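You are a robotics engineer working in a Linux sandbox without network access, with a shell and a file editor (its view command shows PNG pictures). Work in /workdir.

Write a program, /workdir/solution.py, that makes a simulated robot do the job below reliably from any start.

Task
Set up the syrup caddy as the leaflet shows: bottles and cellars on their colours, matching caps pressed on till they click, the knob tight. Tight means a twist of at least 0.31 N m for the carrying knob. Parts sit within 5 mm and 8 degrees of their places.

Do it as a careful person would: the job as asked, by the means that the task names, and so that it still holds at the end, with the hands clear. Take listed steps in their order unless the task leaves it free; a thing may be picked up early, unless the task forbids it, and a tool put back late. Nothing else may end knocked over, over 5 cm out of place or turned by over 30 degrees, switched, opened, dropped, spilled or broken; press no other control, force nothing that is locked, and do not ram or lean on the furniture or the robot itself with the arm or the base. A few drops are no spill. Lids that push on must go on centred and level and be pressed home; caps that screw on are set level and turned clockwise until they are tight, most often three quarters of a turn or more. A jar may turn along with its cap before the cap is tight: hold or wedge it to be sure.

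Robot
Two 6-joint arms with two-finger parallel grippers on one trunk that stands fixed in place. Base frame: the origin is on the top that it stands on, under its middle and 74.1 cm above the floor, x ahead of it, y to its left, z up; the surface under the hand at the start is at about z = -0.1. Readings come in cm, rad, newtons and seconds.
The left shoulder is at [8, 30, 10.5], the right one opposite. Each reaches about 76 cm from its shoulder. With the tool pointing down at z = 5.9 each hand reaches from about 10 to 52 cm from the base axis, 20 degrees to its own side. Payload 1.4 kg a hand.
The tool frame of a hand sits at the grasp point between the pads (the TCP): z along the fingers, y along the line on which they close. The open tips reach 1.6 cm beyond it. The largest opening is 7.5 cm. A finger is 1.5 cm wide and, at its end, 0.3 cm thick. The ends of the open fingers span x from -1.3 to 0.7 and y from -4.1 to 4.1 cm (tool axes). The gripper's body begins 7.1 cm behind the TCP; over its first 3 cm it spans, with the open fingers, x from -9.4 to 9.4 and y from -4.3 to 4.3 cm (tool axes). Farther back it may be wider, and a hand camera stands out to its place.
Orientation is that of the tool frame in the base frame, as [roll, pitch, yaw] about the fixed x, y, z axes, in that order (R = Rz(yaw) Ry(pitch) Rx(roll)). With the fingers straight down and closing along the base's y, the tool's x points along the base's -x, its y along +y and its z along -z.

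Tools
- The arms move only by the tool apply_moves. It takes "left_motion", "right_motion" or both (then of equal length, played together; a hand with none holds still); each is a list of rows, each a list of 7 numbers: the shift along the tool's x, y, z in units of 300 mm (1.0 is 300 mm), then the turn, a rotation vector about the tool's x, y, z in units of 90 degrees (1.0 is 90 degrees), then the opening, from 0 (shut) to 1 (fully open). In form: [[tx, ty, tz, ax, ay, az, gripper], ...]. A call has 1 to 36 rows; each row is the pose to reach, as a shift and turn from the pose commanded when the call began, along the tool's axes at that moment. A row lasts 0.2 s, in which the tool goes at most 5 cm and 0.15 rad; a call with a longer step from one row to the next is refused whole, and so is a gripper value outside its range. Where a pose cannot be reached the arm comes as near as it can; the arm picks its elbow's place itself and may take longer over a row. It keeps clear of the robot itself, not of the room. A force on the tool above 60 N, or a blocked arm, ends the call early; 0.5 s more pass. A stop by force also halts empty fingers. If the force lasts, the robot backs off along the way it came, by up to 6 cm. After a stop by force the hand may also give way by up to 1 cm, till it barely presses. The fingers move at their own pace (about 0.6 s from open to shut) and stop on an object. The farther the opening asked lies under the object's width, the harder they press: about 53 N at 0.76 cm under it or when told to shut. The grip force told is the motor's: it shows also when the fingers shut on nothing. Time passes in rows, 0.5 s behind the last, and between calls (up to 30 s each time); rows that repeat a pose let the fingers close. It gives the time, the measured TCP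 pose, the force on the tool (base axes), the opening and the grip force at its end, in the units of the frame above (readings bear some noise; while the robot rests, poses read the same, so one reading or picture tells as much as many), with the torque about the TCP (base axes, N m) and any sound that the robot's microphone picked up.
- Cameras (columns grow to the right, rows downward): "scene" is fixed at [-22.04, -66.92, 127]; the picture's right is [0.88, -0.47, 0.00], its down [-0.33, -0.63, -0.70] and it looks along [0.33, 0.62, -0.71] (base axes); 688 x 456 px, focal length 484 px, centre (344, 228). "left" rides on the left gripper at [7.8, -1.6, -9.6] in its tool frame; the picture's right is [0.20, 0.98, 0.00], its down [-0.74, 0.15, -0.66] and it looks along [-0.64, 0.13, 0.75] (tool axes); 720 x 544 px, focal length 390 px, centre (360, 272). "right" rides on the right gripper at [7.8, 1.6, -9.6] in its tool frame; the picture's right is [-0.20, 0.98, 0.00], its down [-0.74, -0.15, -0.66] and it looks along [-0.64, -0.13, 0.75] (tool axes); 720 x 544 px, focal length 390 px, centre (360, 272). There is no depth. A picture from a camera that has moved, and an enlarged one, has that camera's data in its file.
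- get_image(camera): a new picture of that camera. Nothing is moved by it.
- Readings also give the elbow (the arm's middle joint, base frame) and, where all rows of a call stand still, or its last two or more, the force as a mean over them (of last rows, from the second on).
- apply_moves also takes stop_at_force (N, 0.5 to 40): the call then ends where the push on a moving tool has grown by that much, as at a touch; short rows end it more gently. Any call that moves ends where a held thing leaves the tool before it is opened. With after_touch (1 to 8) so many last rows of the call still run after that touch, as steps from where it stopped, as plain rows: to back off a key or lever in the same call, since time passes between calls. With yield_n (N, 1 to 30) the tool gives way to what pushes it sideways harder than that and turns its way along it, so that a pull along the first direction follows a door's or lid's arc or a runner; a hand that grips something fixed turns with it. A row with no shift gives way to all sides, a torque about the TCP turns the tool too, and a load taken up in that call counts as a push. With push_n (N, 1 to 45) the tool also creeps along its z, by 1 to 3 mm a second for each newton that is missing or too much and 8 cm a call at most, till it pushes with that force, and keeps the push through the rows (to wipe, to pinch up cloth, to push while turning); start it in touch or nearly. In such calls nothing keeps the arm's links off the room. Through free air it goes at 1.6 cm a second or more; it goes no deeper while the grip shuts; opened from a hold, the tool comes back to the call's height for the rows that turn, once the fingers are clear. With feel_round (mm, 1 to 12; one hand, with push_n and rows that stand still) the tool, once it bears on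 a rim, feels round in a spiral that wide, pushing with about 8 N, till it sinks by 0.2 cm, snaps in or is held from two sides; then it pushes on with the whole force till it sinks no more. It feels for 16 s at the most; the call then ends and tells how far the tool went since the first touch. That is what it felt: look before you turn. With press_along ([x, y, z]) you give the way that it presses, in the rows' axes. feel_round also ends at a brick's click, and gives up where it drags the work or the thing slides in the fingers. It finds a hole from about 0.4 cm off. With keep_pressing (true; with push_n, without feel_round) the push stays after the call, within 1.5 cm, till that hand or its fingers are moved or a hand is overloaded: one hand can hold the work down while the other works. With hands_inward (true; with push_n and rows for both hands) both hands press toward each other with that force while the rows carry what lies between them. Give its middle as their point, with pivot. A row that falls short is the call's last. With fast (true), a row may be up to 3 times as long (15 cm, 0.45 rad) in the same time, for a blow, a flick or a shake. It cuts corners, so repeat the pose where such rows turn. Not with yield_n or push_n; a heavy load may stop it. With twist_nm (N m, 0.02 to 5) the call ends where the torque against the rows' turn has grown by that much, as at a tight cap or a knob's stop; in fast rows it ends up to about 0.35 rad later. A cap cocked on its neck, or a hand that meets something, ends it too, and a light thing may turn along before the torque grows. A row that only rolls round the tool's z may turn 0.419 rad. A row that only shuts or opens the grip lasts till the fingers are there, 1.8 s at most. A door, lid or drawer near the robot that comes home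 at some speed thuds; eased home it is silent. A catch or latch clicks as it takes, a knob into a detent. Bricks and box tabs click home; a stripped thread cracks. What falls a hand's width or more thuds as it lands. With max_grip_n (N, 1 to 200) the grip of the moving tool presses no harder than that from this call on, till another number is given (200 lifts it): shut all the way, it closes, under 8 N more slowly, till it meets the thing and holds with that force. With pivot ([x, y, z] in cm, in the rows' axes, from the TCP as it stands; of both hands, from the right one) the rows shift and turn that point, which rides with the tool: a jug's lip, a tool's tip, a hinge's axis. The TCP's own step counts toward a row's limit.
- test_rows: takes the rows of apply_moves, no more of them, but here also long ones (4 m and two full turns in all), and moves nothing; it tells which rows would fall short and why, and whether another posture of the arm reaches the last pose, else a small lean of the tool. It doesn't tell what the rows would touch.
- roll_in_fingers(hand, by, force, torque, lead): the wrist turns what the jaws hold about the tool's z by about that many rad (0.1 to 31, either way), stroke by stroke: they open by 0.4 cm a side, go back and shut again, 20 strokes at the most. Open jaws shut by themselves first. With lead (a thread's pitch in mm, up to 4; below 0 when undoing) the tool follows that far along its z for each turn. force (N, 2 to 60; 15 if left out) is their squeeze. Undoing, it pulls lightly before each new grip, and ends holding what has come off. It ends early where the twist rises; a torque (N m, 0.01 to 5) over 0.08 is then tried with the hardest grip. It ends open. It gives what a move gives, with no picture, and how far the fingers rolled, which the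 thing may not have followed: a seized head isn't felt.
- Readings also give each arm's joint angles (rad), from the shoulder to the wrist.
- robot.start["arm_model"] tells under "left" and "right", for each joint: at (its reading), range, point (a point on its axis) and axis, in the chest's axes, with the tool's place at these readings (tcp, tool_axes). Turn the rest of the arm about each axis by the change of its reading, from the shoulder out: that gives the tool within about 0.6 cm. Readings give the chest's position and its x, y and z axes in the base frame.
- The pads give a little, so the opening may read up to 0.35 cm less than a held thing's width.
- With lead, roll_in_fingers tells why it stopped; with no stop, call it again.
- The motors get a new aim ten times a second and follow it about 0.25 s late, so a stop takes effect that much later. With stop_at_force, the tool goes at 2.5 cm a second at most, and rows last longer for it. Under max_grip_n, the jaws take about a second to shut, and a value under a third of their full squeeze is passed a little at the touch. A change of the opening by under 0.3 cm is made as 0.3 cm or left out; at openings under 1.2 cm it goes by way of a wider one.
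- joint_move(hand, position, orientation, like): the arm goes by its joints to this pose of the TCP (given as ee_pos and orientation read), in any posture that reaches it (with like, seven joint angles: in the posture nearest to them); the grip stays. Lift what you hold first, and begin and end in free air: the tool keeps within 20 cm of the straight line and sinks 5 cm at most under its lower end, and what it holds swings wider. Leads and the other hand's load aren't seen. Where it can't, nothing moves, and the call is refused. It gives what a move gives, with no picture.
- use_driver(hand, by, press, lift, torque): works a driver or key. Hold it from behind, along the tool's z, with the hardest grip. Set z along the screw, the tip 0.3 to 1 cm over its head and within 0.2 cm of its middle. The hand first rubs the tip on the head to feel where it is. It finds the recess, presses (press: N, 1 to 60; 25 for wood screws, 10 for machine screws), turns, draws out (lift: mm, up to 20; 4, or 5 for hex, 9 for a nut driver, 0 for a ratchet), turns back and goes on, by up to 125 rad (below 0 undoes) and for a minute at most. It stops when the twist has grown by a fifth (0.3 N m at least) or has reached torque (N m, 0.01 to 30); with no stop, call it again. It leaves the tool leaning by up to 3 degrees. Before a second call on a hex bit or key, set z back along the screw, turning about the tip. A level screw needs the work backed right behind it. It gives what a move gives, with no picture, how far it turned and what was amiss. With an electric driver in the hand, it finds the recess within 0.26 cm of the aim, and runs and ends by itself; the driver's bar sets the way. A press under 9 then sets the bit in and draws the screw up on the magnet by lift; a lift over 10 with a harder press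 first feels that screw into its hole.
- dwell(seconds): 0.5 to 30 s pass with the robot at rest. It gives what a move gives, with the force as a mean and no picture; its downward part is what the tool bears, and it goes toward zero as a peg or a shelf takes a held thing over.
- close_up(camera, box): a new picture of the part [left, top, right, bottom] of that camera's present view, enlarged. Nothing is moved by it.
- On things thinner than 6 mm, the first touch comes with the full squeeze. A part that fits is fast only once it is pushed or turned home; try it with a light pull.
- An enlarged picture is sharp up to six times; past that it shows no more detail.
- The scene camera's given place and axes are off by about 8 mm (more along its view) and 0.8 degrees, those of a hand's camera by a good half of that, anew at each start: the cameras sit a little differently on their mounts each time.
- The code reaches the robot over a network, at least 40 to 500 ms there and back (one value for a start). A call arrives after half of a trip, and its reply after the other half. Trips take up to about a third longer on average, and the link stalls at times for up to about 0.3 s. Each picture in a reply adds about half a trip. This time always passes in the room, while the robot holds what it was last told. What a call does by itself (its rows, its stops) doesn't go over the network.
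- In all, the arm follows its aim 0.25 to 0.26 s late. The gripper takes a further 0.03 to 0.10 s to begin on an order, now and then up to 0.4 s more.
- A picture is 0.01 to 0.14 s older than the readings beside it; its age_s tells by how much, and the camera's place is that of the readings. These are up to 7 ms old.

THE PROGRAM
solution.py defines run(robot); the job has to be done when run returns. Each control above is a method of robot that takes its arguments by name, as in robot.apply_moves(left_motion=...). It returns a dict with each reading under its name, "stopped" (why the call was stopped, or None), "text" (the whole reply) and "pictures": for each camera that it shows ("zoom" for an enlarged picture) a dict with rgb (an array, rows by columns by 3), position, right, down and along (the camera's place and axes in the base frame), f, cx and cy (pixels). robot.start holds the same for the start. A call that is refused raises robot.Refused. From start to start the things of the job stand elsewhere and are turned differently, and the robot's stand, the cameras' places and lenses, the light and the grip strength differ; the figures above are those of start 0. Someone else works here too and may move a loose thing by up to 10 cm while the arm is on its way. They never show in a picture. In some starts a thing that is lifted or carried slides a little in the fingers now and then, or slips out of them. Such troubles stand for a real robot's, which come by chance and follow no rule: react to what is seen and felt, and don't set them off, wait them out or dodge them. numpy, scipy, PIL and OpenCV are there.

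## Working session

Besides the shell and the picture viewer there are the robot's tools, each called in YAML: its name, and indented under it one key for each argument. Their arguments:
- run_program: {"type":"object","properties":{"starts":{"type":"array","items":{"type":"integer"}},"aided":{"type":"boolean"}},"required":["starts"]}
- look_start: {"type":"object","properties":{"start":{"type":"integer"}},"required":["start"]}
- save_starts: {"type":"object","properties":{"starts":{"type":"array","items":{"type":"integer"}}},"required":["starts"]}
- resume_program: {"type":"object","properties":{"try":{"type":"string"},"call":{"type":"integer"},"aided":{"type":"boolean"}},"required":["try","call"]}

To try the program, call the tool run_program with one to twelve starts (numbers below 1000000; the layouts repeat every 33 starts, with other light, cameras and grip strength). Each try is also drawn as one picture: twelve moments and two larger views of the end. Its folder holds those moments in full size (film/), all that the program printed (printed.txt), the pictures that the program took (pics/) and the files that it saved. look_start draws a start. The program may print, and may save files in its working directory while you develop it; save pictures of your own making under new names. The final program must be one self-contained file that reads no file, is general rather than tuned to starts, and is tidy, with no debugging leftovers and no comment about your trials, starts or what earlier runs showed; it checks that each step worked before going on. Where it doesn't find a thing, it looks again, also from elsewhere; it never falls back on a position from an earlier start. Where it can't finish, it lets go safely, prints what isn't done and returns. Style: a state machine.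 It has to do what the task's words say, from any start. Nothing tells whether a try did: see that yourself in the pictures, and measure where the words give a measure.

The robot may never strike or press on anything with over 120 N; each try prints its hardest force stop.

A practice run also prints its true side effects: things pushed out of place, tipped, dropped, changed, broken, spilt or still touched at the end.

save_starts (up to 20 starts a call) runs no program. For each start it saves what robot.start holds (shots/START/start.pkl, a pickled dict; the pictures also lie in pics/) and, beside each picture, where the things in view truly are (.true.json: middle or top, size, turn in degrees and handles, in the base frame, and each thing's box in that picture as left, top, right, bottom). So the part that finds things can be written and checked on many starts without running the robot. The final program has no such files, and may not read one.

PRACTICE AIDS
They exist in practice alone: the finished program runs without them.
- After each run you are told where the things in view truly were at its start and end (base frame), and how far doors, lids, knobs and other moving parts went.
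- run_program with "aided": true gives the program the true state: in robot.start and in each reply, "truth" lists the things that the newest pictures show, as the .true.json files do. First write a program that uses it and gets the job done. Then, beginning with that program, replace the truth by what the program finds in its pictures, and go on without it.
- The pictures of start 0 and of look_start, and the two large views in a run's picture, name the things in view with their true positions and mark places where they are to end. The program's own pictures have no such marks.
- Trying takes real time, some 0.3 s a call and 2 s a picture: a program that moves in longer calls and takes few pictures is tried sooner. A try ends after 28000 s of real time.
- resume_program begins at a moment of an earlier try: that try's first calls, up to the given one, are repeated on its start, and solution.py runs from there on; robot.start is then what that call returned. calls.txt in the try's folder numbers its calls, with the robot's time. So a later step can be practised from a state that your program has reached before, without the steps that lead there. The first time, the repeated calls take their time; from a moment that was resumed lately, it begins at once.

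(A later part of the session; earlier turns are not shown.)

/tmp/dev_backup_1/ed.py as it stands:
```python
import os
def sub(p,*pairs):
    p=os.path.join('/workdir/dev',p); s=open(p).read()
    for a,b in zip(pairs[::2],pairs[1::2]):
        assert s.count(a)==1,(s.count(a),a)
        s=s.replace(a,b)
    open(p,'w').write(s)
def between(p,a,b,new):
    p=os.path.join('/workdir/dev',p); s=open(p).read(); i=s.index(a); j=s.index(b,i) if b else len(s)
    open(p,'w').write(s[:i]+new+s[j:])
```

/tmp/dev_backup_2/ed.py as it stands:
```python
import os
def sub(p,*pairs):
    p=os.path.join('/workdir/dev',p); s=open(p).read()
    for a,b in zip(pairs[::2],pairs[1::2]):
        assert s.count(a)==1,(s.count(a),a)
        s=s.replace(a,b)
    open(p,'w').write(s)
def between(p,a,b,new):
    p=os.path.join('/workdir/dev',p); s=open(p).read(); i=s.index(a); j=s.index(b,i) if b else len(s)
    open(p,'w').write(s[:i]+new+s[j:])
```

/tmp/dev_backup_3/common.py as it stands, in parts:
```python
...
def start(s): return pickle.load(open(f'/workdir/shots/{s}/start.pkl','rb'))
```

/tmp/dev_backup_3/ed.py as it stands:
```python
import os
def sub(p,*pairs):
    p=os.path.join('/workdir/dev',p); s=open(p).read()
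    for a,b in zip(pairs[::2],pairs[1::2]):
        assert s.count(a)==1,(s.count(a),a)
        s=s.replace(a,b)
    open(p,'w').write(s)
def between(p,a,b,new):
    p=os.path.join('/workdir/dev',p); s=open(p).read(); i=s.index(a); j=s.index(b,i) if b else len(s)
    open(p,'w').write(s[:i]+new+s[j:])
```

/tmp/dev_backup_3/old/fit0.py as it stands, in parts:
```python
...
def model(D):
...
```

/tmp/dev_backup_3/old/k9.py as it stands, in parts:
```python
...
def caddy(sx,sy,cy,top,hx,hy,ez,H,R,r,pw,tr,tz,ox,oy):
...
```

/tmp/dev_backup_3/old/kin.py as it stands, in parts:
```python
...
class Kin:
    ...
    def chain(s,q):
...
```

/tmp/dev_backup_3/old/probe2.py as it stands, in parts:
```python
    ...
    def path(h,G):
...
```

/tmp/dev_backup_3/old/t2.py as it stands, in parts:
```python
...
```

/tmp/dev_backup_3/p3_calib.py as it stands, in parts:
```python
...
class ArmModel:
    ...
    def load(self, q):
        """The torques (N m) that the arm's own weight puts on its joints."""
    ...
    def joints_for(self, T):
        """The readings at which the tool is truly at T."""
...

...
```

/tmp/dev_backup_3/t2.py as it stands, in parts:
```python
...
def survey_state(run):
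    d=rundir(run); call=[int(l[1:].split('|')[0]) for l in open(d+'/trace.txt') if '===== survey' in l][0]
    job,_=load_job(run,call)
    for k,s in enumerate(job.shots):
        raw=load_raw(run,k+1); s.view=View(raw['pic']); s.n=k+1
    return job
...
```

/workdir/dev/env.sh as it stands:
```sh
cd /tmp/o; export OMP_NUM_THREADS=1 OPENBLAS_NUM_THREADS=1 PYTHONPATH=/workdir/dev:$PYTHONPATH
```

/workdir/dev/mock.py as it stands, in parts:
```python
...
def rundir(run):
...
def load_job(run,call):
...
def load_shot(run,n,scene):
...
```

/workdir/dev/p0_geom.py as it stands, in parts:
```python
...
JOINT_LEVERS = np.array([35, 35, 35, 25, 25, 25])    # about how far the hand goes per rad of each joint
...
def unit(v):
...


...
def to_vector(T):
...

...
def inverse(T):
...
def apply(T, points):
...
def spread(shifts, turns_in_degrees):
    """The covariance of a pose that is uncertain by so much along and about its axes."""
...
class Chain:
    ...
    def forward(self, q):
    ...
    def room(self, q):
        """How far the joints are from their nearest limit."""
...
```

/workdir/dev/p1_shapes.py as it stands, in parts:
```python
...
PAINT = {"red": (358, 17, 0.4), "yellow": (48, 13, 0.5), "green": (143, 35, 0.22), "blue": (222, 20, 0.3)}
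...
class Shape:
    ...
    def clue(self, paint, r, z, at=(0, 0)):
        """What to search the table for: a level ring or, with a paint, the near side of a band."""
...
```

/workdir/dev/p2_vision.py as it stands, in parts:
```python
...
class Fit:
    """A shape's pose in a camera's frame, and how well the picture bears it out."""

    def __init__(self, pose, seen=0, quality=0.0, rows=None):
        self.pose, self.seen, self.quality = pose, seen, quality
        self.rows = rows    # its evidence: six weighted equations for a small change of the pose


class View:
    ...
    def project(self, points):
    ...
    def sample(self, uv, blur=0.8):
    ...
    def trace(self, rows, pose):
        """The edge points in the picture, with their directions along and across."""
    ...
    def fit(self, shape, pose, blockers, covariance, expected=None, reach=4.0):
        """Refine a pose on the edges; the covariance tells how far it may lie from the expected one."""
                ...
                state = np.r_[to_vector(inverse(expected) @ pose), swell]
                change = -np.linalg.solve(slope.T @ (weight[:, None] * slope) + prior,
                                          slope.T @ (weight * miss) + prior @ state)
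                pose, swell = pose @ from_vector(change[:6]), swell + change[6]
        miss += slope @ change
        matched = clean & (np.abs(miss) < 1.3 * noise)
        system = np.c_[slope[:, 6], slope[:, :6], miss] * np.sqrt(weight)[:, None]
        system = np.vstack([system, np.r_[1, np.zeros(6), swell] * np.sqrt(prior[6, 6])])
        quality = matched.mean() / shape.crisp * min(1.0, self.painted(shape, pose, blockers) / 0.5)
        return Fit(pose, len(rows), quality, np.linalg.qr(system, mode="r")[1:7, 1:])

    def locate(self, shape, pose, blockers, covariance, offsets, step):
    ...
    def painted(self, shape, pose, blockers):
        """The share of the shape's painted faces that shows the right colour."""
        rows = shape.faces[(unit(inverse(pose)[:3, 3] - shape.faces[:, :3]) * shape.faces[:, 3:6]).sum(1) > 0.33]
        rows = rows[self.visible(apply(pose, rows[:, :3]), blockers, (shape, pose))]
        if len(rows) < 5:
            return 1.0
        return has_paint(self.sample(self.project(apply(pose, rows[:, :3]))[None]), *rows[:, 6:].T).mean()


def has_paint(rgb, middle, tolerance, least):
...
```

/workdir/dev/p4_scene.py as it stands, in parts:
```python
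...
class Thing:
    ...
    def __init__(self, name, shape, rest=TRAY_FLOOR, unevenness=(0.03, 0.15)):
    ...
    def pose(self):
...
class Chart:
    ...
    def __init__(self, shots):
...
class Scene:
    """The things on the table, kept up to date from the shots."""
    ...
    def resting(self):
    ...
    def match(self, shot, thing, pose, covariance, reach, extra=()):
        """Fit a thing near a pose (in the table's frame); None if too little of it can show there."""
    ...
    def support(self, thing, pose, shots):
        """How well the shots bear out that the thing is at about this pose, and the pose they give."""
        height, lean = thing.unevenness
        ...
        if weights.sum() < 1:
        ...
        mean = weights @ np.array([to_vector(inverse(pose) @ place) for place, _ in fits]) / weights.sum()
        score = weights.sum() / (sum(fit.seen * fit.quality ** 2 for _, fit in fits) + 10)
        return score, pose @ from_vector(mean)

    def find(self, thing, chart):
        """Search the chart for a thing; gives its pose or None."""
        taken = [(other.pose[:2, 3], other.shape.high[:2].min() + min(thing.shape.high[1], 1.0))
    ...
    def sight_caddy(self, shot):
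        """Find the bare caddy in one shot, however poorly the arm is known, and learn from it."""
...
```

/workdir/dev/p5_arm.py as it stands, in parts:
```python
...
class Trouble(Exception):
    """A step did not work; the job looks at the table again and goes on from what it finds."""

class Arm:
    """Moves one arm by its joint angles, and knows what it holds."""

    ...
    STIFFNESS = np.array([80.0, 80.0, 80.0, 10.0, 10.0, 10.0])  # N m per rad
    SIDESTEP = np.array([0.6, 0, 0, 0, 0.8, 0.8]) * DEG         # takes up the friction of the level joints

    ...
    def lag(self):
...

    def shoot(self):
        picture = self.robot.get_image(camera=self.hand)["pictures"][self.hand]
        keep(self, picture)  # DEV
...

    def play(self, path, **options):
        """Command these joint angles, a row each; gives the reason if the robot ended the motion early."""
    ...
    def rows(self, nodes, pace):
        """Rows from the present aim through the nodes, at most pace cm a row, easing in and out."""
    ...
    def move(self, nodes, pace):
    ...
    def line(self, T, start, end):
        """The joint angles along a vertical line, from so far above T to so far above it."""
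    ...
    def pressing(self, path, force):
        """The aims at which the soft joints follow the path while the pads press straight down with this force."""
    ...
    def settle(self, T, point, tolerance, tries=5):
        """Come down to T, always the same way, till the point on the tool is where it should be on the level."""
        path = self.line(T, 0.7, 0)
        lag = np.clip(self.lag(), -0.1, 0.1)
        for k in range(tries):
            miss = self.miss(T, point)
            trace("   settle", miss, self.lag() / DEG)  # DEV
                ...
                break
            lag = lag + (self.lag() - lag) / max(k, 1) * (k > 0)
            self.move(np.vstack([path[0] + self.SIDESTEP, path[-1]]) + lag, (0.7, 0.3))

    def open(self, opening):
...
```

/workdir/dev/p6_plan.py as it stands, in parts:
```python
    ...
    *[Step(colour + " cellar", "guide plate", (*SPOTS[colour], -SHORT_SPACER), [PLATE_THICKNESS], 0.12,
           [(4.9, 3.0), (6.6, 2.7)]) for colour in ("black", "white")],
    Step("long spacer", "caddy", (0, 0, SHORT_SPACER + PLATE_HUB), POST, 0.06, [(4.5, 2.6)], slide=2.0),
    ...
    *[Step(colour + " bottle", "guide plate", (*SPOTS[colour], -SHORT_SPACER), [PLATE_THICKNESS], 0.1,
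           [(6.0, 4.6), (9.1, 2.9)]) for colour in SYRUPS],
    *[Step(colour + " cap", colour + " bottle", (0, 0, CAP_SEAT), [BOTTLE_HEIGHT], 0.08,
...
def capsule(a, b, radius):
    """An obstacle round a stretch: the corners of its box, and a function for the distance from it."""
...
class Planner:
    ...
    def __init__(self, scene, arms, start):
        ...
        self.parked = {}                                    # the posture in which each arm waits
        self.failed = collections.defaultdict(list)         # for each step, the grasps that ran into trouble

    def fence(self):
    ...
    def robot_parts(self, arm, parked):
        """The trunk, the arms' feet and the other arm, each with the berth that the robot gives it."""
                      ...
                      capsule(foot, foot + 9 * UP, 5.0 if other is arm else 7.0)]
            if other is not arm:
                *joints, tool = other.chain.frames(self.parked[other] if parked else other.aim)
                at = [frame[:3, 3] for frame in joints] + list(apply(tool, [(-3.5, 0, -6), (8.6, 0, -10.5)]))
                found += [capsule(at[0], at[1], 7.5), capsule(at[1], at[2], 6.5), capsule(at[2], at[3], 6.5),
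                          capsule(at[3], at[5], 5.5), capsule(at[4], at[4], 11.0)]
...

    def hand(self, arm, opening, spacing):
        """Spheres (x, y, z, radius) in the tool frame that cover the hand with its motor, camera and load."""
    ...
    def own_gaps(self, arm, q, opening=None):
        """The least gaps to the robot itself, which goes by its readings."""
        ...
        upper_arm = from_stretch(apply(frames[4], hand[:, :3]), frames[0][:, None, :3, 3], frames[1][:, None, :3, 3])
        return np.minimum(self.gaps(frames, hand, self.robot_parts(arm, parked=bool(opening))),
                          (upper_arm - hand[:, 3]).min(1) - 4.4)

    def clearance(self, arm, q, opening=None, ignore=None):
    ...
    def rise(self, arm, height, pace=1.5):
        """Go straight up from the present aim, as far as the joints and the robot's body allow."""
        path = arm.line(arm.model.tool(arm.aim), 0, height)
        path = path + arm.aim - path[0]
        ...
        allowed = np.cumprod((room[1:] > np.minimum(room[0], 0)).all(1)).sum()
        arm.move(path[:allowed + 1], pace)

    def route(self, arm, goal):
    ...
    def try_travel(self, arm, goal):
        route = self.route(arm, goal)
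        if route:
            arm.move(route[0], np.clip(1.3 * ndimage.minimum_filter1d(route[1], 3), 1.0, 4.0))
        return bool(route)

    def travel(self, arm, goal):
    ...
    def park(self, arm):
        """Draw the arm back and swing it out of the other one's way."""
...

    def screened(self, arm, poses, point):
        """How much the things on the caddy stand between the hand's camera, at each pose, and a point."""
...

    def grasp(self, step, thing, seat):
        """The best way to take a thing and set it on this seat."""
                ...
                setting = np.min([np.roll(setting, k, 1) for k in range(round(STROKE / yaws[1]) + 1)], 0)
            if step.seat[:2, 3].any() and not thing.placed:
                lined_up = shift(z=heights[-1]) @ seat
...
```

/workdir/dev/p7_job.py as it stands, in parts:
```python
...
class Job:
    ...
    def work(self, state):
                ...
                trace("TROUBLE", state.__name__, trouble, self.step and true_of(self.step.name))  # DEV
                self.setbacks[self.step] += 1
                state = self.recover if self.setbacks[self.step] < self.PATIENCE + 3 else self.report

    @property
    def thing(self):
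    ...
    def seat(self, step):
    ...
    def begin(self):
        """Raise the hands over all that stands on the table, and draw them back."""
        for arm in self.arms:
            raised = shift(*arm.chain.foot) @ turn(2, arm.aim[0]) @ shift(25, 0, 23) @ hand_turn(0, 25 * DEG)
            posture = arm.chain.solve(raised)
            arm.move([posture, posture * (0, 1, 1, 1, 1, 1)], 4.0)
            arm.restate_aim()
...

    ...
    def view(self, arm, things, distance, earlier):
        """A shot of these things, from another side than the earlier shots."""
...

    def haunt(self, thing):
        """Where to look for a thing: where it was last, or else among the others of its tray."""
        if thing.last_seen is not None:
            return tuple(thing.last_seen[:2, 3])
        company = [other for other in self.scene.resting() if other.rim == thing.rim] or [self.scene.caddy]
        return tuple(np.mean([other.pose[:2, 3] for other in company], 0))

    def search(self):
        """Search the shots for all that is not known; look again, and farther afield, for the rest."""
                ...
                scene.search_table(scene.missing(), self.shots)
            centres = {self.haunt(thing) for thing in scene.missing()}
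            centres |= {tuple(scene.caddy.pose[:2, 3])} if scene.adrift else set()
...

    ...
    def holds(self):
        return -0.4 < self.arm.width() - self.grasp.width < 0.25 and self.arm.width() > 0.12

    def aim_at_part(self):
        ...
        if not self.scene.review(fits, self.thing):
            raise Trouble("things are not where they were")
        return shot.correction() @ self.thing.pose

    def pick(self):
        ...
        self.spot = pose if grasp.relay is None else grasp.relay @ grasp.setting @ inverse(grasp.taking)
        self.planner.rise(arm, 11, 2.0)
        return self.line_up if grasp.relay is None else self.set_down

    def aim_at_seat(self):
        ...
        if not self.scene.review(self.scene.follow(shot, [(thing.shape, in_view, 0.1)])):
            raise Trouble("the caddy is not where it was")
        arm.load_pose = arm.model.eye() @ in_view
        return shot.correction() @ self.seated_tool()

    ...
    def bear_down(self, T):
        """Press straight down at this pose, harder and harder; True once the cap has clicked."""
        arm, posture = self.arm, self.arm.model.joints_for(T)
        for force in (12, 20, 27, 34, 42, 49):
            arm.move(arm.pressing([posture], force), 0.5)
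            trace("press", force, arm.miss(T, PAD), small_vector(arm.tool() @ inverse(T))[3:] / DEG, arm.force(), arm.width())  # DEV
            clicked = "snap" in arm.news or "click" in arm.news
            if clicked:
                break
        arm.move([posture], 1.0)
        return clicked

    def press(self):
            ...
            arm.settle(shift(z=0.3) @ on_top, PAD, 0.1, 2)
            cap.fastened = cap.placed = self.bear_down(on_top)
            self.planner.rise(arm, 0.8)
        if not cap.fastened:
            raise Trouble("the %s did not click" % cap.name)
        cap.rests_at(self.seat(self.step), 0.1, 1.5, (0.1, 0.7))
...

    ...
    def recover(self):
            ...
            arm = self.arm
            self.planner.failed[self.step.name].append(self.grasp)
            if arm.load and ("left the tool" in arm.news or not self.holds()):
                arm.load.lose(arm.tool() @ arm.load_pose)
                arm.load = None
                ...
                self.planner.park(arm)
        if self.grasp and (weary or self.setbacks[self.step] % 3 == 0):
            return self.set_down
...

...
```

```bash
. /workdir/dev/env.sh; cat > /tmp/o/pr.py <<'E'
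from mock import *
import re,os
out=[]
for d in sorted(glob.glob('/workdir/runs/02[3-5]_start*')):
    run=os.path.basename(d); run='%d:%s'%(int(run[:3]),run.split('start')[1])
    L=open(d+'/trace.txt').read().split('\n')
    for i,l in enumerate(L):
        if '===== press' in l:
            call=int(l[1:].split('|')[0])
            try: job,lab=load_job(run,call)
            except Exception as e: continue
            if lab!='press': continue
            fs=[];blocked=False
            for m in L[i+1:]:
                if '=====' in m or 'settle' in m: break
                if '] press' in m: fs.append(int(m.split()[2]))
                if 'heard' in m and 'blocked' in m: blocked=True
            F=(0,12, 20, 27, 34, 42, 49); k=len(fs)+blocked
            if k==0: continue
            arm=job.arm; q=arm.model.joints_for(job.target); a,b=arm.pressing([q],F[k-1])[0],arm.pressing([q],F[k])[0]
            v=to_vector(inverse(arm.chain.forward(q))@arm.chain.forward(b)); w=to_vector(inverse(arm.chain.forward(a))@arm.chain.forward(b))
            out.append((np.linalg.norm(v[:3]),np.linalg.norm(v[3:]),np.linalg.norm(w[:3]),blocked,F[k],run,(b-q).round(2)))
for o in sorted(out,key=lambda o:-o[0])[:22]: print('%.1f cm %.2f rad step %.1f'%o[:3],*o[3:])
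E
python /tmp/o/pr.py; grep -h blocked /workdir/runs/0*/trace.txt | grep heard | cut -c1-150 | sort | uniq -c | sort -rn | head -20
```

```text
23.1 cm 0.87 rad step 3.9 True 42 25:14 [ 0.    0.28  0.18  0.41 -0.05 -0.  ]
19.4 cm 0.75 rad step 3.8 True 34 25:14 [ 0.    0.17  0.16  0.43 -0.01  0.  ]
19.2 cm 0.75 rad step 2.5 False 49 25:14 [0.   0.27 0.19 0.29 0.01 0.  ]
16.6 cm 0.57 rad step 2.2 False 49 25:14 [ 0.    0.27  0.17  0.12  0.11 -0.  ]
15.5 cm 0.57 rad step 2.7 False 42 25:14 [ 0.    0.23  0.15  0.17 -0.1  -0.01]
12.7 cm 0.46 rad step 2.3 False 42 25:14 [ 0.    0.21  0.15  0.11 -0.01 -0.  ]
11.4 cm 0.36 rad step 2.1 False 42 25:14 [ 0.    0.2   0.13  0.02 -0.04  0.  ]
11.1 cm 0.34 rad step 2.1 False 42 25:9 [ 0.    0.2   0.13  0.01 -0.    0.  ]
11.0 cm 0.37 rad step 2.2 False 34 25:36 [ 0.    0.18  0.12  0.07 -0.   -0.  ]
10.9 cm 0.33 rad step 1.5 False 49 25:16 [ 0.    0.21  0.15 -0.04 -0.06  0.02]
10.7 cm 0.38 rad step 2.0 False 42 25:9 [ 0.    0.19  0.14  0.05  0.05 -0.01]
10.6 cm 0.31 rad step 2.0 False 42 24:0 [ 0.    0.2   0.13 -0.02 -0.02  0.  ]
10.6 cm 0.36 rad step 2.6 False 27 25:36 [ 0.    0.16  0.1   0.11  0.01 -0.  ]
10.5 cm 0.38 rad step 2.6 False 27 25:39 [ 0.    0.15  0.1   0.13  0.   -0.  ]
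10.1 cm 0.41 rad step 1.8 False 42 25:1 [ 0.    0.16  0.14  0.1  -0.03  0.01]
9.8 cm 0.43 rad step 1.8 False 42 25:1 [0.   0.11 0.15 0.17 0.   0.  ]
9.7 cm 0.30 rad step 1.8 False 42 24:0 [ 0.    0.18  0.13 -0.02  0.03  0.  ]
9.0 cm 0.37 rad step 1.7 False 42 25:9 [ 0.    0.13  0.14  0.1   0.   -0.  ]
9.0 cm 0.28 rad step 1.8 False 34 25:36 [ 0.    0.16  0.11  0.   -0.06  0.  ]
8.9 cm 0.28 rad step 1.7 False 42 24:0 [ 0.    0.17  0.13 -0.03 -0.08  0.  ]
8.9 cm 0.34 rad step 1.8 False 34 25:1 [ 0.    0.15  0.12  0.08  0.01 -0.  ]
8.6 cm 0.29 rad step 1.6 False 42 25:9 [ 0.    0.15  0.13 -0.04 -0.16  0.01]
      1 [720|1364|121]    heard ['stopped in row 7 (right hand): the arm was blocked (hand on something outside); the commanded pose is now the measured one']
      1 [656|1386|330]    heard ['the right wrist leant on something, up to 63 N', 'hardest press of base, trunk or arm so far: 60 N', 'stopped in row 16 (rig
      1 [637|1207|116]    heard ['heard: snap', 'stopped in row 10 (left hand): the arm was blocked; the commanded pose is now the measured one']
      1 [553|1056|105]    heard ['stopped in row 10 (right hand): the arm was blocked; the commanded pose is now the measured one']
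```

```bash
. /workdir/dev/env.sh; python - <<'E'
import glob,re,collections,numpy as np
W=collections.defaultdict(list); lags=[]
for f in glob.glob('/workdir/runs/02[0-5]_start*/trace.txt'):
    step=None
    for l in open(f):
        m=re.search(r'===== (\w+) (.*)',l)
        if m: step=m.group(2).split()[-1]
        m=re.search(r'gripped (\S+) (\S+)',l)
        if m: W[step,m.group(2)].append(float(m.group(1))-float(m.group(2)))
        m=re.search(r'settle \[(.*?)\] \[(.*?)\]',l)
        if m: lags.append([float(x) for x in m.group(2).split()])
for k,v in W.items(): print(k,len(v),np.percentile(v,[0,5,50,95,100]).round(2),sorted(np.round(v,2))[-3:])
print(np.percentile(np.abs(lags),[50,95,99,99.7,100],axis=0).round(2))
E
cat > /tmp/o/pr2.py <<'E'
from mock import *
job,_=load_job('25:18',542)
arm=job.arm; q=arm.model.joints_for(job.target); print(job.grasp.note,q)
for F in (0,6,12,20,34,49):
    a=arm.pressing([q],F); print(F,job.planner.own_gaps(arm,a,3.8),arm.chain.room(a),arm.chain.forward(a)[0,:3,3])
print(arm.chain.foot)
E
python /tmp/o/pr2.py; grep -h 'other arm\|robot.s body\|itself' /workdir/runs/025*/trace.txt | grep heard | cut -c1-190 | head -8
```

```text
('spacer', '2.60') 74 [-2.6  -0.14 -0.12 -0.08 -0.07] [np.float64(-0.08), np.float64(-0.08), np.float64(-0.07)]
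('plate', '2.60') 36 [-0.16 -0.16 -0.13 -0.08 -0.07] [np.float64(-0.08), np.float64(-0.08), np.float64(-0.07)]
('cellar', '3.00') 48 [-0.16 -0.15 -0.12 -0.09 -0.08] [np.float64(-0.09), np.float64(-0.08), np.float64(-0.08)]
('knob', '3.60') 38 [-0.2  -0.18 -0.12 -0.1  -0.09] [np.float64(-0.1), np.float64(-0.09), np.float64(-0.09)]
('bottle', '4.60') 106 [-4.6  -0.27 -0.12 -0.08 -0.08] [np.float64(-0.08), np.float64(-0.08), np.float64(-0.08)]
('cap', '3.80') 114 [-3.8  -3.8  -0.11 -0.08  0.14] [np.float64(-0.08), np.float64(-0.08), np.float64(0.14)]
('cellar', '2.70') 23 [-0.15 -0.14  0.11  0.15  0.16] [np.float64(0.13), np.float64(0.15), np.float64(0.16)]
('sign', '0.40') 22 [-0.08 -0.08 -0.06 -0.06 -0.06] [np.float64(-0.06), np.float64(-0.06), np.float64(-0.06)]
('bottle', '2.90') 10 [-0.2  -0.2  -0.1   0.01  0.08] [np.float64(-0.07), np.float64(-0.07), np.float64(0.08)]
[[1.3000e-01 2.9000e-01 3.5000e-01 3.0000e-01 2.1000e-01 1.9000e-01]
 [4.3000e-01 1.6400e+00 1.9100e+00 1.4200e+00 1.7200e+00 5.8000e-01]
 [1.0200e+00 4.9800e+00 5.5000e+00 3.3700e+00 3.4600e+00 1.2500e+00]
 [1.1220e+01 2.4050e+01 1.8730e+01 1.3430e+01 9.8600e+00 2.4860e+01]
 [6.5420e+01 6.6230e+01 4.3330e+01 2.8390e+01 3.9930e+01 1.5662e+02]]
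right rank 1 score -2.19 tilt 32 take -0.99 set -0.30 slide 0.0 [ 0.83 -0.99  2.39  1.37  0.42  0.85]
0 [1.73] [0.17] [ 14.92 -25.86  11.75]
6 [0.73] [0.13] [ 13.84 -26.45  10.8 ]
12 [-0.36] [0.09] [ 12.72 -27.09   9.96]
20 [-1.71] [0.04] [ 11.18 -27.98   9.  ]
34 [-3.47] [-0.05] [  8.41 -29.62   7.78]
49 [-4.77] [-0.14] [  5.4  -31.41   7.13]
[  6.01 -30.     0.  ]
[544|986|101]    heard ["right hand out of reach, approached as far as the arm can: row 7 (row 7: the arm would meet the robot's body; short by 0.5 cm and 0.017 rad)"]
[554|1004|102]    heard ["right hand out of reach, approached as far as the arm can: row 6 (row 6: the arm would meet the robot's body; short by 0.5 cm and 0.017 rad)"]
[565|1024|103]    heard ["right hand out of reach, approached as far as the arm can: row 1 (row 1: the arm would meet the robot's body; short by 0.3 cm and 0.017 rad)"]
[576|1043|104]    heard ["right hand out of reach, approached as far as the arm can: row 2 (row 2: the arm would meet the robot's body; short by 0.4 cm and 0.017 rad)"]
[586|1061|105]    heard ["right hand out of reach, approached as far as the arm can: row 7 (row 7: the arm would meet the robot's body; short by 0.6 cm and 0.035 rad)"]
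[596|1079|106]    heard ["right hand out of reach, approached as far as the arm can: row 7 (row 7: the arm would meet the robot's body; short by 0.4 cm and 0.017 rad)"]
[607|1098|108]    heard ["right hand out of reach, approached as far as the arm can: row 2 (row 2: the arm would meet the robot's body; short by 0.6 cm and 0.017 rad)"]
[617|1116|109]    heard ["right hand out of reach, approached as far as the arm can: row 7 (row 7: the arm would meet the robot's body; short by 0.6 cm and 0.035 rad)"]
```

```bash
. /workdir/dev/env.sh; cp -r /workdir/dev /tmp/dev_backup_4; python - <<'E'
from ed import *
sub('p2_vision.py',
'''    def __init__(self, pose, seen=0, quality=0.0, rows=None):
        self.pose, self.seen, self.quality = pose, seen, quality
        self.rows = rows    # its evidence: six weighted equations for a small change of the pose
''','''    def __init__(self, pose, seen=0, quality=0.0, rows=None, paint=()):
        self.pose, self.seen, self.quality = pose, seen, quality
        self.rows = rows    # its evidence: six weighted equations for a small change of the pose
        self.paint = paint  # whether each point of its painted faces that shows has the right colour
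''',
'''        quality = matched.mean() / shape.crisp * min(1.0, self.painted(shape, pose, blockers) / 0.5)
        return Fit(pose, len(rows), quality, np.linalg.qr(system, mode="r")[1:7, 1:])
''','''        paint = self.painted(shape, pose, blockers)
        quality = matched.mean() / shape.crisp * (min(1.0, 2 * paint.mean()) if len(paint) >= 5 else 1.0)
        return Fit(pose, len(rows), quality, np.linalg.qr(system, mode="r")[1:7, 1:], paint)
''',
'''        """The share of the shape's painted faces that shows the right colour."""
''','',
'''        if len(rows) < 5:
            return 1.0
        return has_paint(self.sample(self.project(apply(pose, rows[:, :3]))[None]), *rows[:, 6:].T).mean()
''','''        if not len(rows):
            return np.zeros(0, bool)
        return has_paint(self.sample(self.project(apply(pose, rows[:, :3]))[None]), *rows[:, 6:].T)[0]
''')
sub('p4_scene.py',
'''        score = weights.sum() / (sum(fit.seen * fit.quality ** 2 for _, fit in fits) + 10)
''','''        score = weights.sum() / (sum(fit.seen * fit.quality ** 2 for _, fit in fits) + 10)
        if len(thing.shape.faces):
            paint = np.concatenate([fit.paint for _, fit in fits])
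            score *= min(1.0, 2.5 * paint.sum() / (len(paint) + 8))
''')
E
for r in 25:5 25:16 25:1 25:4 25:7 25:9; do echo $r; done | xargs -P2 -n3 python /workdir/dev/t2.py; for r in 25:14 25:17 25:18 25:19 25:36 25:39; do echo $r; done | xargs -P2 -n3 python /workdir/dev/t2.py
```

```text
25:4 0s  []
   missing [] wrong [] median err 0.04
25:7 0s  []
   missing [] wrong [] median err 0.06
25:9 0s  []
   missing [] wrong [] median err 0.07
25:5 25s guipla:0.88 redcap:0.71/0.62 yelcap:0.76 grecap:0.71/0.63 blucap:0.70/0.12 redbot:0.73 yelbot:0.80 grebot:0.69/0.00 blubot:0.83 kno:0.77 sig:0.77 shospa:0.75 lonspa:0.71/0.23 blacel:0.82 whicel:0.72/0.30 [array([ 54., 123.], dtype=float32)]
   missing [] wrong [] median err 0.06
25:16 20s guipla:0.89 redcap:0.84 yelcap:0.72/0.13 grecap:0.79 blucap:0.77 redbot:0.86 yelbot:0.88 grebot:0.82 blubot:0.86 kno:0.81 sig:0.86 shospa:0.85 lonspa:0.82 blacel:0.86 whicel:0.82 [array([ 63., 103.], dtype=float32)]
   missing [] wrong [] median err 0.07
25:1 0s  []
   missing [] wrong [] median err 0.08
25:19 0s  []
   missing [] wrong [] median err 0.08
25:36 0s  []
   missing [] wrong [] median err 0.08
25:39 0s  []
   missing [] wrong [] median err 0.07
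25:14 0s  []
   missing [] wrong [] median err 0.08
25:17 0s  []
   missing [] wrong [] median err 0.08
25:18 0s  []
   missing [] wrong [] median err 0.08
```

```bash
. /workdir/dev/env.sh; python - <<'E'
from ed import *
sub('t2.py','''    for k,s in enumerate(job.shots):
''','''    if not job.shots:
        sc=Scene(pickle.load(open(d+'/start.pkl','rb'))); job.scene=sc
        L=open(d+'/trace.txt').read().split('===== survey')[0].split('\\n')
        for i,l in enumerate(L):
            if '] shot' in l:
                s=load_shot(run,int(l.split()[2]),sc); job.shots.append(s)
                if 'sight caddy' in L[i+1]: sc.sight_caddy(s)
    for k,s in enumerate(job.shots):
''')
E
for r in 25:1 25:4 25:7 25:9 25:14 25:17 25:18 25:19 25:36 25:39; do echo $r; done | xargs -P2 -n5 python /workdir/dev/t2.py
```

```text
25:1 23s guipla:0.88 redcap:0.87 yelcap:0.88 grecap:0.76 blucap:0.81 redbot:0.78 yelbot:0.93 grebot:0.80 blubot:0.85 kno:0.85 sig:0.87 shospa:0.88 lonspa:0.80 blacel:0.84 whicel:0.74/0.28 [array([ 52., 149.], dtype=float32)]
   missing [] wrong [] median err 0.10
25:4 22s guipla:0.84 redcap:0.87 yelcap:0.85 grecap:0.81 blucap:0.77 redbot:0.82 yelbot:0.83 grebot:0.75 blubot:0.81 kno:0.81 sig:0.88 shospa:0.76 lonspa:0.75 blacel:0.76 whicel:0.74/0.17 [array([ 62., 108.], dtype=float32)]
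   missing [] wrong [] median err 0.06
25:7 23s guipla:0.88 redcap:0.88 yelcap:0.83 grecap:0.76 blucap:0.83 redbot:0.80 yelbot:0.86 grebot:0.76 blubot:0.83 kno:0.77 sig:0.91 shospa:0.75 lonspa:0.74 blacel:0.73/0.08 whicel:0.72/0.21 [array([ 53., 110.], dtype=float32)]
   missing [] wrong [] median err 0.08
25:9 21s guipla:0.88 redcap:0.87 yelcap:0.76 grecap:0.82 blucap:0.78 redbot:0.83 yelbot:0.89 grebot:0.78 blubot:0.87 kno:0.81 sig:0.84 shospa:0.83 lonspa:0.78 blacel:0.81 whicel:0.83 [array([ 78., 138.], dtype=float32)]
   missing [] wrong [] median err 0.07
25:14 24s guipla:0.87 redcap:0.86 yelcap:0.84 grecap:0.79 blucap:0.81 redbot:0.82 yelbot:0.89 grebot:0.78 blubot:0.87 kno:0.87 sig:0.09/0.06 shospa:0.84 lonspa:0.83 blacel:0.83 whicel:0.86 [array([52., 93.], dtype=float32)]
   missing ['sign'] wrong [] median err 0.08
25:17 22s guipla:0.87 redcap:0.88 yelcap:0.85 grecap:0.82 blucap:0.82 redbot:0.81 yelbot:0.87 grebot:0.82 blubot:0.83 kno:0.89 sig:0.74 shospa:0.85 lonspa:0.82 blacel:0.87 whicel:0.82 [array([ 54., 132.], dtype=float32)]
   missing [] wrong [] median err 0.10
25:18 24s guipla:0.89 redcap:0.85 yelcap:0.87 grecap:0.78 blucap:0.78 redbot:0.74/0.00 yelbot:0.85 grebot:0.87 blubot:0.84 kno:0.84 sig:0.87 shospa:0.81 lonspa:0.77 blacel:0.85 whicel:0.87 [array([ 64., 128.], dtype=float32)]
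   missing [] wrong [] median err 0.09
25:19 22s guipla:0.84 redcap:0.79 yelcap:0.87 grecap:0.79 blucap:0.81 redbot:0.75 yelbot:0.82 grebot:0.80 blubot:0.84 kno:0.87 sig:0.16/0.14 shospa:0.85 lonspa:0.77 blacel:0.84 whicel:0.84 [array([ 62., 119.], dtype=float32)]
   missing ['sign'] wrong [] median err 0.09
25:36 23s guipla:0.87 redcap:0.83 yelcap:0.87 grecap:0.80 blucap:0.84 redbot:0.76 yelbot:0.83 grebot:0.79 blubot:0.82 kno:0.89 sig:0.66/0.46 shospa:0.75 lonspa:0.79 blacel:0.85 whicel:0.78 [array([ 63., 128.], dtype=float32)]
   missing [] wrong [] median err 0.09
25:39 24s guipla:0.81 redcap:0.89 yelcap:0.79 grecap:0.75 blucap:0.55/0.30 redbot:0.82 yelbot:0.87 grebot:0.70/0.04 blubot:0.84 kno:0.85 sig:0.02/0.00 shospa:0.78 lonspa:0.78 blacel:0.84 whicel:0.77 [array([ 47., 105.], dtype=float32)]
   missing ['blue cap', 'sign'] wrong [] median err 0.10
```

```bash
. /workdir/dev/env.sh; grep -h 'find sign\|find blue cap' /workdir/runs/025_start{14,19,39,36}/trace.txt | cut -c1-150; cat > /tmp/o/sg.py <<'E'
from t2 import *
builtins.trace=lambda *a: None
for a in sys.argv[1:]:
    run,name=a.split('/'); job=survey_state(run); sc=job.scene; t=sc.things[name]
    live,_=load_job(run,sorted(int(f[-8:-4]) for f in glob.glob(rundir(run)+'/ckpt_*'))[4]); pose=live.scene.things[name].pose
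    print(a)
    for s in job.shots:
        f=sc.match(s,t,pose,spread((.5,.5,.2),(2.5,2.5,3)),.6)
        if f:
            sh=t.shape; rows = sh.faces[(unit(inverse(f.pose)[:3, 3] - sh.faces[:, :3]) * sh.faces[:, 3:6]).sum(1) > 0.33]
            c=s.view.sample(s.view.project(apply(f.pose,rows[:,:3]))[None]) if len(rows) else None
            print('  ',s.n,f.seen,round(f.quality,2),int(np.sum(f.paint)),len(f.paint),c is not None and np.median(cv2.cvtColor(c/255,cv2.COLOR_RGB2HSV)[0],0))
E
python /tmp/o/sg.py 25:14/sign 25:19/sign 25:39/sign '25:39/blue cap'
```

```text
[56|136|20] find blue cap [(0.81, [36.3, 24.1])]
[56|136|29] find sign [(0.85, [25.2, -28.7])]
[55|133|18] find blue cap [(0.81, [37.3, 22.5])]
[55|133|27] find sign [(0.87, [24.1, -29.9])]
[59|175|21] find blue cap [(0.56, [22.6, 36.7]), (0.13, [23.1, 34.9]), (0.53, [22.6, 36.7]), (0.0, [49.5, -31.2]), (0.0, [24.3, 36.5]), (0.08, [40.1, 
[59|175|32] find sign [(0.79, [28.3, -22.9])]
[53|125|18] find blue cap [(0.83, [33.3, 23.0])]
[53|125|27] find sign [(0.84, [18.9, -28.8])]
25:14/sign
   1 88 0.94 0 0 False
   4 84 0.79 0 0 False
   18 43 0.81 0 0 False
   19 37 0.84 0 0 False
   21 84 0.95 0 0 False
25:19/sign
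   1 68 0.81 0 0 False
   2 80 0.91 0 0 False
   14 34 0.91 0 0 False
   18 50 0.92 0 0 False
   19 46 0.91 0 0 False
   20 32 0.88 0 0 False
25:39/sign
   1 84 0.74 0 0 False
   2 84 0.9 0 0 False
   17 49 0.78 0 0 False
   18 50 0.82 0 0 False
   20 84 0.61 0 0 False
   21 84 0.86 0 0 False
25:39/blue cap
   10 99 0.72 20 20 [221.81   0.59   0.8 ]
   12 76 0.57 16 16 [224.57   0.6    0.76]
   14 96 0.24 9 21 [218.01   0.08   0.44]
```

```bash
. /workdir/dev/env.sh; python - <<'E'
from ed import *
sub('p4_scene.py',
'''        if len(thing.shape.faces):
''','''        if any(clue[0] in PAINT for clue, _ in thing.shape.clues):
''')
sub('p5_arm.py',
'''class Arm:
''','''class Moved(Trouble):
    """Something is no longer where it was seen."""


class Arm:
''',
'''        lag = np.clip(self.lag(), -0.1, 0.1)
        for k in range(tries):
''','''        lag = 0.0
        for k in range(tries):
''',
'''            lag = lag + (self.lag() - lag) / max(k, 1) * (k > 0)
''','''            if k and np.linalg.norm(miss) > 1.5:
                raise Trouble("something is in the %s hand's way" % self.hand)
            lag += (np.clip(self.lag(), -0.1, 0.1) - lag) / max(k, 1)
''',
'''    def shoot(self):
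''','''    def clicked(self):
        return "snap" in self.news or "click" in self.news

    def shoot(self):
''',
'''    SIDESTEP''','''    MOST_BEND = 0.36                                            # a joint that trails its aim by more counts as blocked
    SIDESTEP''' ) if False else None
s=open('/workdir/dev/p5_arm.py').read(); print(s.count('    SIDESTEP'))
E
python - <<'E'
import glob,re,numpy as np
ms=[]
for f in glob.glob('/workdir/runs/025_start*/trace.txt'):
    k=0;prev=None
    for l in open(f):
        m=re.search(r'^\[(\d+).*settle \[(.*?)\] \[(.*?)\]',l)
        if m:
            k=k+1 if prev==int(m.group(1))-1 else 0; prev=int(m.group(1))
            if k: ms.append((np.linalg.norm([float(x) for x in m.group(2).split()]),f[14:26],prev))
        else: prev=None
print(len(ms),sorted(ms)[-14:])
E
```

```text
1
618 [(np.float64(0.6354525946126902), '025_start14/', 145), (np.float64(0.6886218120274727), '025_start36/', 430), (np.float64(0.7172168430816442), '025_start14/', 694), (np.float64(0.7692203845452874), '025_start14/', 693), (np.float64(0.7809609465267774), '025_start36/', 467), (np.float64(0.7860661549767933), '025_start14/', 690), (np.float64(0.8345058418010025), '025_start14/', 689), (np.float64(0.8417244204607587), '025_start14/', 678), (np.float64(0.8976079322287654), '025_start14/', 697), (np.float64(0.9047651629014017), '025_start14/', 686), (np.float64(1.1509126813099246), '025_start14/', 685), (np.float64(1.2413702106946178), '025_start14/', 682), (np.float64(1.3251792331605563), '025_start14/', 681), (np.float64(3.1350598080419454), '025_start14/', 698)]
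```

```bash
. /workdir/dev/env.sh; python - <<'E'
from ed import *
sub('p5_arm.py',
'''class Arm:
''','''class Moved(Trouble):
    """Something is no longer where it was seen."""


class Arm:
''',
'''        path = self.line(T, 0.7, 0)
        lag = np.clip(self.lag(), -0.1, 0.1)
''','''        path, lag = self.line(T, 0.7, 0), np.zeros(6)
''',
'''            lag = lag + (self.lag() - lag) / max(k, 1) * (k > 0)
''','''            if k and np.linalg.norm(miss) > 1.2:
                raise Trouble("something is in the %s hand's way" % self.hand)
            lag += (np.clip(self.lag(), -0.1, 0.1) - lag) / max(k, 1)
''',
'''    def shoot(self):
''','''    def clicked(self):
        return "snap" in self.news or "click" in self.news

    def shoot(self):
''')
sub('p6_plan.py',
'[(4.9, 3.0), (6.6, 2.7)]','[(4.9, 3.0), (6.6, 2.85)]',
'[(6.0, 4.6), (9.1, 2.9)]','[(6.0, 4.6), (9.1, 2.95)]',
'''        self.failed = collections.defaultdict(list)     # for each step, the grasps that ran into trouble
''','''        self.barred = {arm: [] for arm in arms}             # postures at which an arm was stopped on its way
        self.failed = collections.defaultdict(list)         # for each step, the grasps that ran into trouble
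''',
'''capsule(at[0], at[1], 7.5), capsule(at[1], at[2], 6.5), capsule(at[2], at[3], 6.5),''',
'''capsule(at[0], at[1], 10.5), capsule(at[1], at[2], 10.0), capsule(at[2], at[3], 8.0),''',
'''        return np.minimum(self.gaps(frames, hand, self.robot_parts(arm, parked=bool(opening))),
                          (upper_arm - hand[:, 3]).min(1) - 4.4)
''','''        return np.min([self.gaps(frames, hand, self.robot_parts(arm, parked=bool(opening))),
                       (upper_arm - hand[:, 3]).min(1) - 4.4]
                      + [0.25 * np.linalg.norm((q - barred) * JOINT_LEVERS, axis=1) for barred in self.barred[arm]], 0)
''',
'''        """Go straight up from the present aim, as far as the joints and the robot's body allow."""
''','''        """Go straight up, as far as the joints and the robot's body allow; gives the reason if it was stopped."""
''',
'''        arm.move(path[:allowed + 1], pace)
''','''        return arm.play(arm.rows(path[:allowed + 1], pace))
''',
'''        route = self.route(arm, goal)
        if route:
            arm.move(route[0], np.clip(1.3 * ndimage.minimum_filter1d(route[1], 3), 1.0, 4.0))
        return bool(route)
''','''        """Go to the goal if there is a way. An arm that is stopped backs off, and shuns that posture from then on."""
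        start, route = arm.aim, self.route(arm, goal)
        if not route:
            return False
        path, gaps = route
        stop = arm.play(arm.rows(path, np.clip(1.3 * ndimage.minimum_filter1d(gaps, 3), 1.0, 4.0)))
        if stop and not (arm.load and arm.dropped()):
            self.barred[arm].append(arm.aim)
            gone = np.linalg.norm((path - arm.aim) * JOINT_LEVERS, axis=1).argmin()
            arm.play(arm.rows(np.vstack([start, path[:gone]])[:-6:-1], 1.0))
        if stop:
            raise Trouble(stop)
        return True
''',
'''    def screened(self''','''    def firmness(self, arm, poses, opening):
        """How well the soft arm can press down at each pose, for which it has to aim far beyond it."""
        q, score = arm.model.joints_for(poses).reshape(-1, 6), 0
        for force in (20, 32, 45):
            aims = arm.pressing(q, force)
            spare = np.min([self.own_gaps(arm, aims, opening) / 20, arm.chain.room(aims) + 0.04,
                            arm.MOST_LAG - np.abs(aims - q).max(1)], 0)
            score += np.interp(spare, (0.0, 0.06), (-1.3, 0))
        return score.reshape(poses.shape[:-2])

    def screened(self''',
'''            if step.seat[:2, 3].any() and''','''            if step.finish == "press":
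                setting += self.firmness(arm, seat @ grips, width)
            if step.seat[:2, 3].any() and''')
sub('p5_arm.py',
'''    SIDESTEP''','''    MOST_LAG = 0.37                                             # a joint that trails its aim by more is blocked
    SIDESTEP''',
'''    def shoot(self):
''','''    def dropped(self):
        return "left the tool" in self.news

    def shoot(self):
''')
sub('p7_job.py',
'''                self.setbacks[self.step] += 1
''','''                self.setbacks[self.step] += 1
                if self.grasp and not isinstance(trouble, Moved):
                    self.planner.failed[self.step.name].append(self.grasp)
''',
'''            if other is not arm:
                self.planner.park(other)
''','''            if other is not arm or arm.astray:
                self.planner.park(other)
''',
'''raise Trouble("things are not where they were")''','''raise Moved("things are not where they were")''',
'''            raise Trouble("the caddy is not where it was")
        arm.load_pose''','''            raise Moved("the caddy is not where it was")
        arm.load_pose''',
'''                raise Trouble("the caddy is not where it was")
            qualities''','''                raise Moved("the caddy is not where it was")
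            qualities''',
'''self.grasp.width < 0.25 and''','''self.grasp.width < 0.1 and''',
'''        self.planner.rise(arm, 11, 2.0)
''','''        stop = self.planner.rise(arm, 11, 2.0)
        if stop:
            raise Trouble(stop)
''',
'''            self.planner.failed[self.step.name].append(self.grasp)
            if arm.load and ("left the tool" in arm.news or not self.holds()):
''','''            if arm.load and (arm.dropped() or not self.holds()):
''',
'''        for arm in self.arms:
            if arm.astray:
                self.planner.park(arm)
        if self.grasp and (weary''','''        if self.grasp and (weary''',
'''        for force in (12, 20, 27, 34, 42, 49):
            arm.move(arm.pressing([posture], force), 0.5)
''','''        for force in (12, 20, 27, 34, 42, 49):
            stop = arm.play(arm.rows(arm.pressing([posture], force), 0.5))
''',
'''            clicked = "snap" in arm.news or "click" in arm.news
            if clicked:
                break
        arm.move([posture], 1.0)
        return clicked
''','''            if stop and not arm.clicked():
                raise Trouble(stop)
            if arm.clicked():
                break
        arm.play(arm.rows([posture], 1.0))
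        return arm.clicked()
''',
'''            cap.fastened = cap.placed = self.bear_down(on_top)
            self.planner.rise(arm, 0.8)
        if not cap.fastened:
''','''            cap.fastened = self.bear_down(on_top)
            self.planner.rise(arm, 0.8)
        if not cap.fastened:
            cap.placed = self.setbacks[self.step] % 2 == 0      # by turns: press it again, or take it off and start anew
''',
'''    def haunt(self, thing):
        """Where to look for a thing: where it was last, or else among the others of its tray."""
        if thing.last_seen is not None:
            return tuple(thing.last_seen[:2, 3])
        company = [other for other in self.scene.resting() if other.rim == thing.rim] or [self.scene.caddy]
        return tuple(np.mean([other.pose[:2, 3] for other in company], 0))
''','''    def haunt(self, thing, afield):
        """Where to look for a thing: where it was last, or else where the others of its tray have stood."""
        if thing.last_seen is not None and not afield:
            return tuple(thing.last_seen[:2, 3])
        company = [other.pose[:2, 3] for other in self.scene.resting() if other.rim == thing.rim]
        return tuple(np.mean(self.planner.footprints.get(thing.rim) or company or [self.scene.caddy.pose[:2, 3]], 0))
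''',
'''            centres = {self.haunt(thing) for''','''            centres = {self.haunt(thing, width == 13) for''')
E
cat /workdir/dev/t4.py; grep -h 'left the tool' /workdir/runs/02*/trace.txt | grep heard | cut -c1-260 | head -3
```

```text
from mock import *
import sys
builtins.trace=lambda *a: None
route=Planner.route
def timed(self,arm,goal):
    t0=time.time(); out=route(self,arm,goal)
    if time.time()-t0>.5: pickle.dump((self,arm,goal),open('/tmp/o/hard_%d_%d.pkl'%(N,r.calls),'wb'))
    return out
Planner.route=timed
for N in map(int,sys.argv[1:]):
    n=N%33; r=Mock(n); j=Job(r); j.begin(); rng=np.random.default_rng(N)
    for a in j.arms: a.model.errors[:6]=rng.normal(size=6)*a.model.DOUBT[:6]*(N>32)
    oracle(j,n); P=j.planner; P.fence(); out=[]; t0=time.time(); tr=0
    for st in STEPS:
        t=j.scene.things[st.name]; seat=j.scene.things[st.mate].pose@st.seat; tag=''.join(w[:2] for w in st.name.split())
        while t.mark:
            try: g=P.plan(st,t)
            except Trouble: out.append(tag+':NONE'); break
            a=g.arm; w=g.note.split(); s='%s:%s%s%s/%.1f'%(tag,a.hand[0].upper(),"'"*int(w[2]),w[6],-g.score)+('s%.0f'%g.slide if g.slide else '')+('RELAY' if g.relay is not None else '')
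            t1=time.time()
            try:
                P.park([b for b in j.arms if b is not a][0]); a.opening=g.width+SLACK; r.r[a.hand+'_gripper_width']=a.opening; a.reply=r.reply()
                T=t.pose@g.taking; P.travel(a,a.line(T,g.clear,0)[0]); a.move(a.line(T,g.clear,0),1); r.held[a.hand]=g.width; a.grip(g.width,20); a.load,a.load_pose,t.mark,t.held=t,inverse(g.taking),None,True
                P.rise(a,11); T=(seat if g.relay is None else g.relay)@g.setting; L=a.line(T,st.mouth+HOVER,g.slide); P.travel(a,L[0]); a.move(L,1)
                r.held[a.hand]=0; a.open(g.width+SLACK); P.rise(a,max(g.clear,st.mouth-g.slide if st.slide else 0))
            except Trouble as e: s+='!!%s'%(a.load is not None); a.load=None; r.held[a.hand]=0; P.rise(a,10)
            tr+=time.time()-t1
            if g.score<-1.3 or '!!' in s: out.append(s)
            if g.relay is None: break
            t.rests_at(g.relay,.1,1)
        t.rests_at(seat,.1,1); t.placed=True
    print(N,'%.0fs/%.0fs'%(time.time()-t0,tr),' '.join(out),flush=True)
[100|247|53]    heard ['stopped in row 6 (left hand): the held thing left the tool; the commanded pose is now the measured one']
[116|267|63]    heard ['stopped in row 5 (left hand): the held thing left the tool; the commanded pose is now the measured one']
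[380|855|75]    heard ['stopped in row 5 (left hand): the held thing left the tool; the commanded pose is now the measured one']Traceback (most recent call last):
  File "<stdin>", line 25, in <module>
  File "/workdir/dev/ed.py", line 5, in sub
    assert s.count(a)==1,(s.count(a),a)
           ^^^^^^^^^^^^^
AssertionError: (0, '        self.failed = collections.defaultdict(list)     # for each step, the grasps that ran into trouble\n')
```

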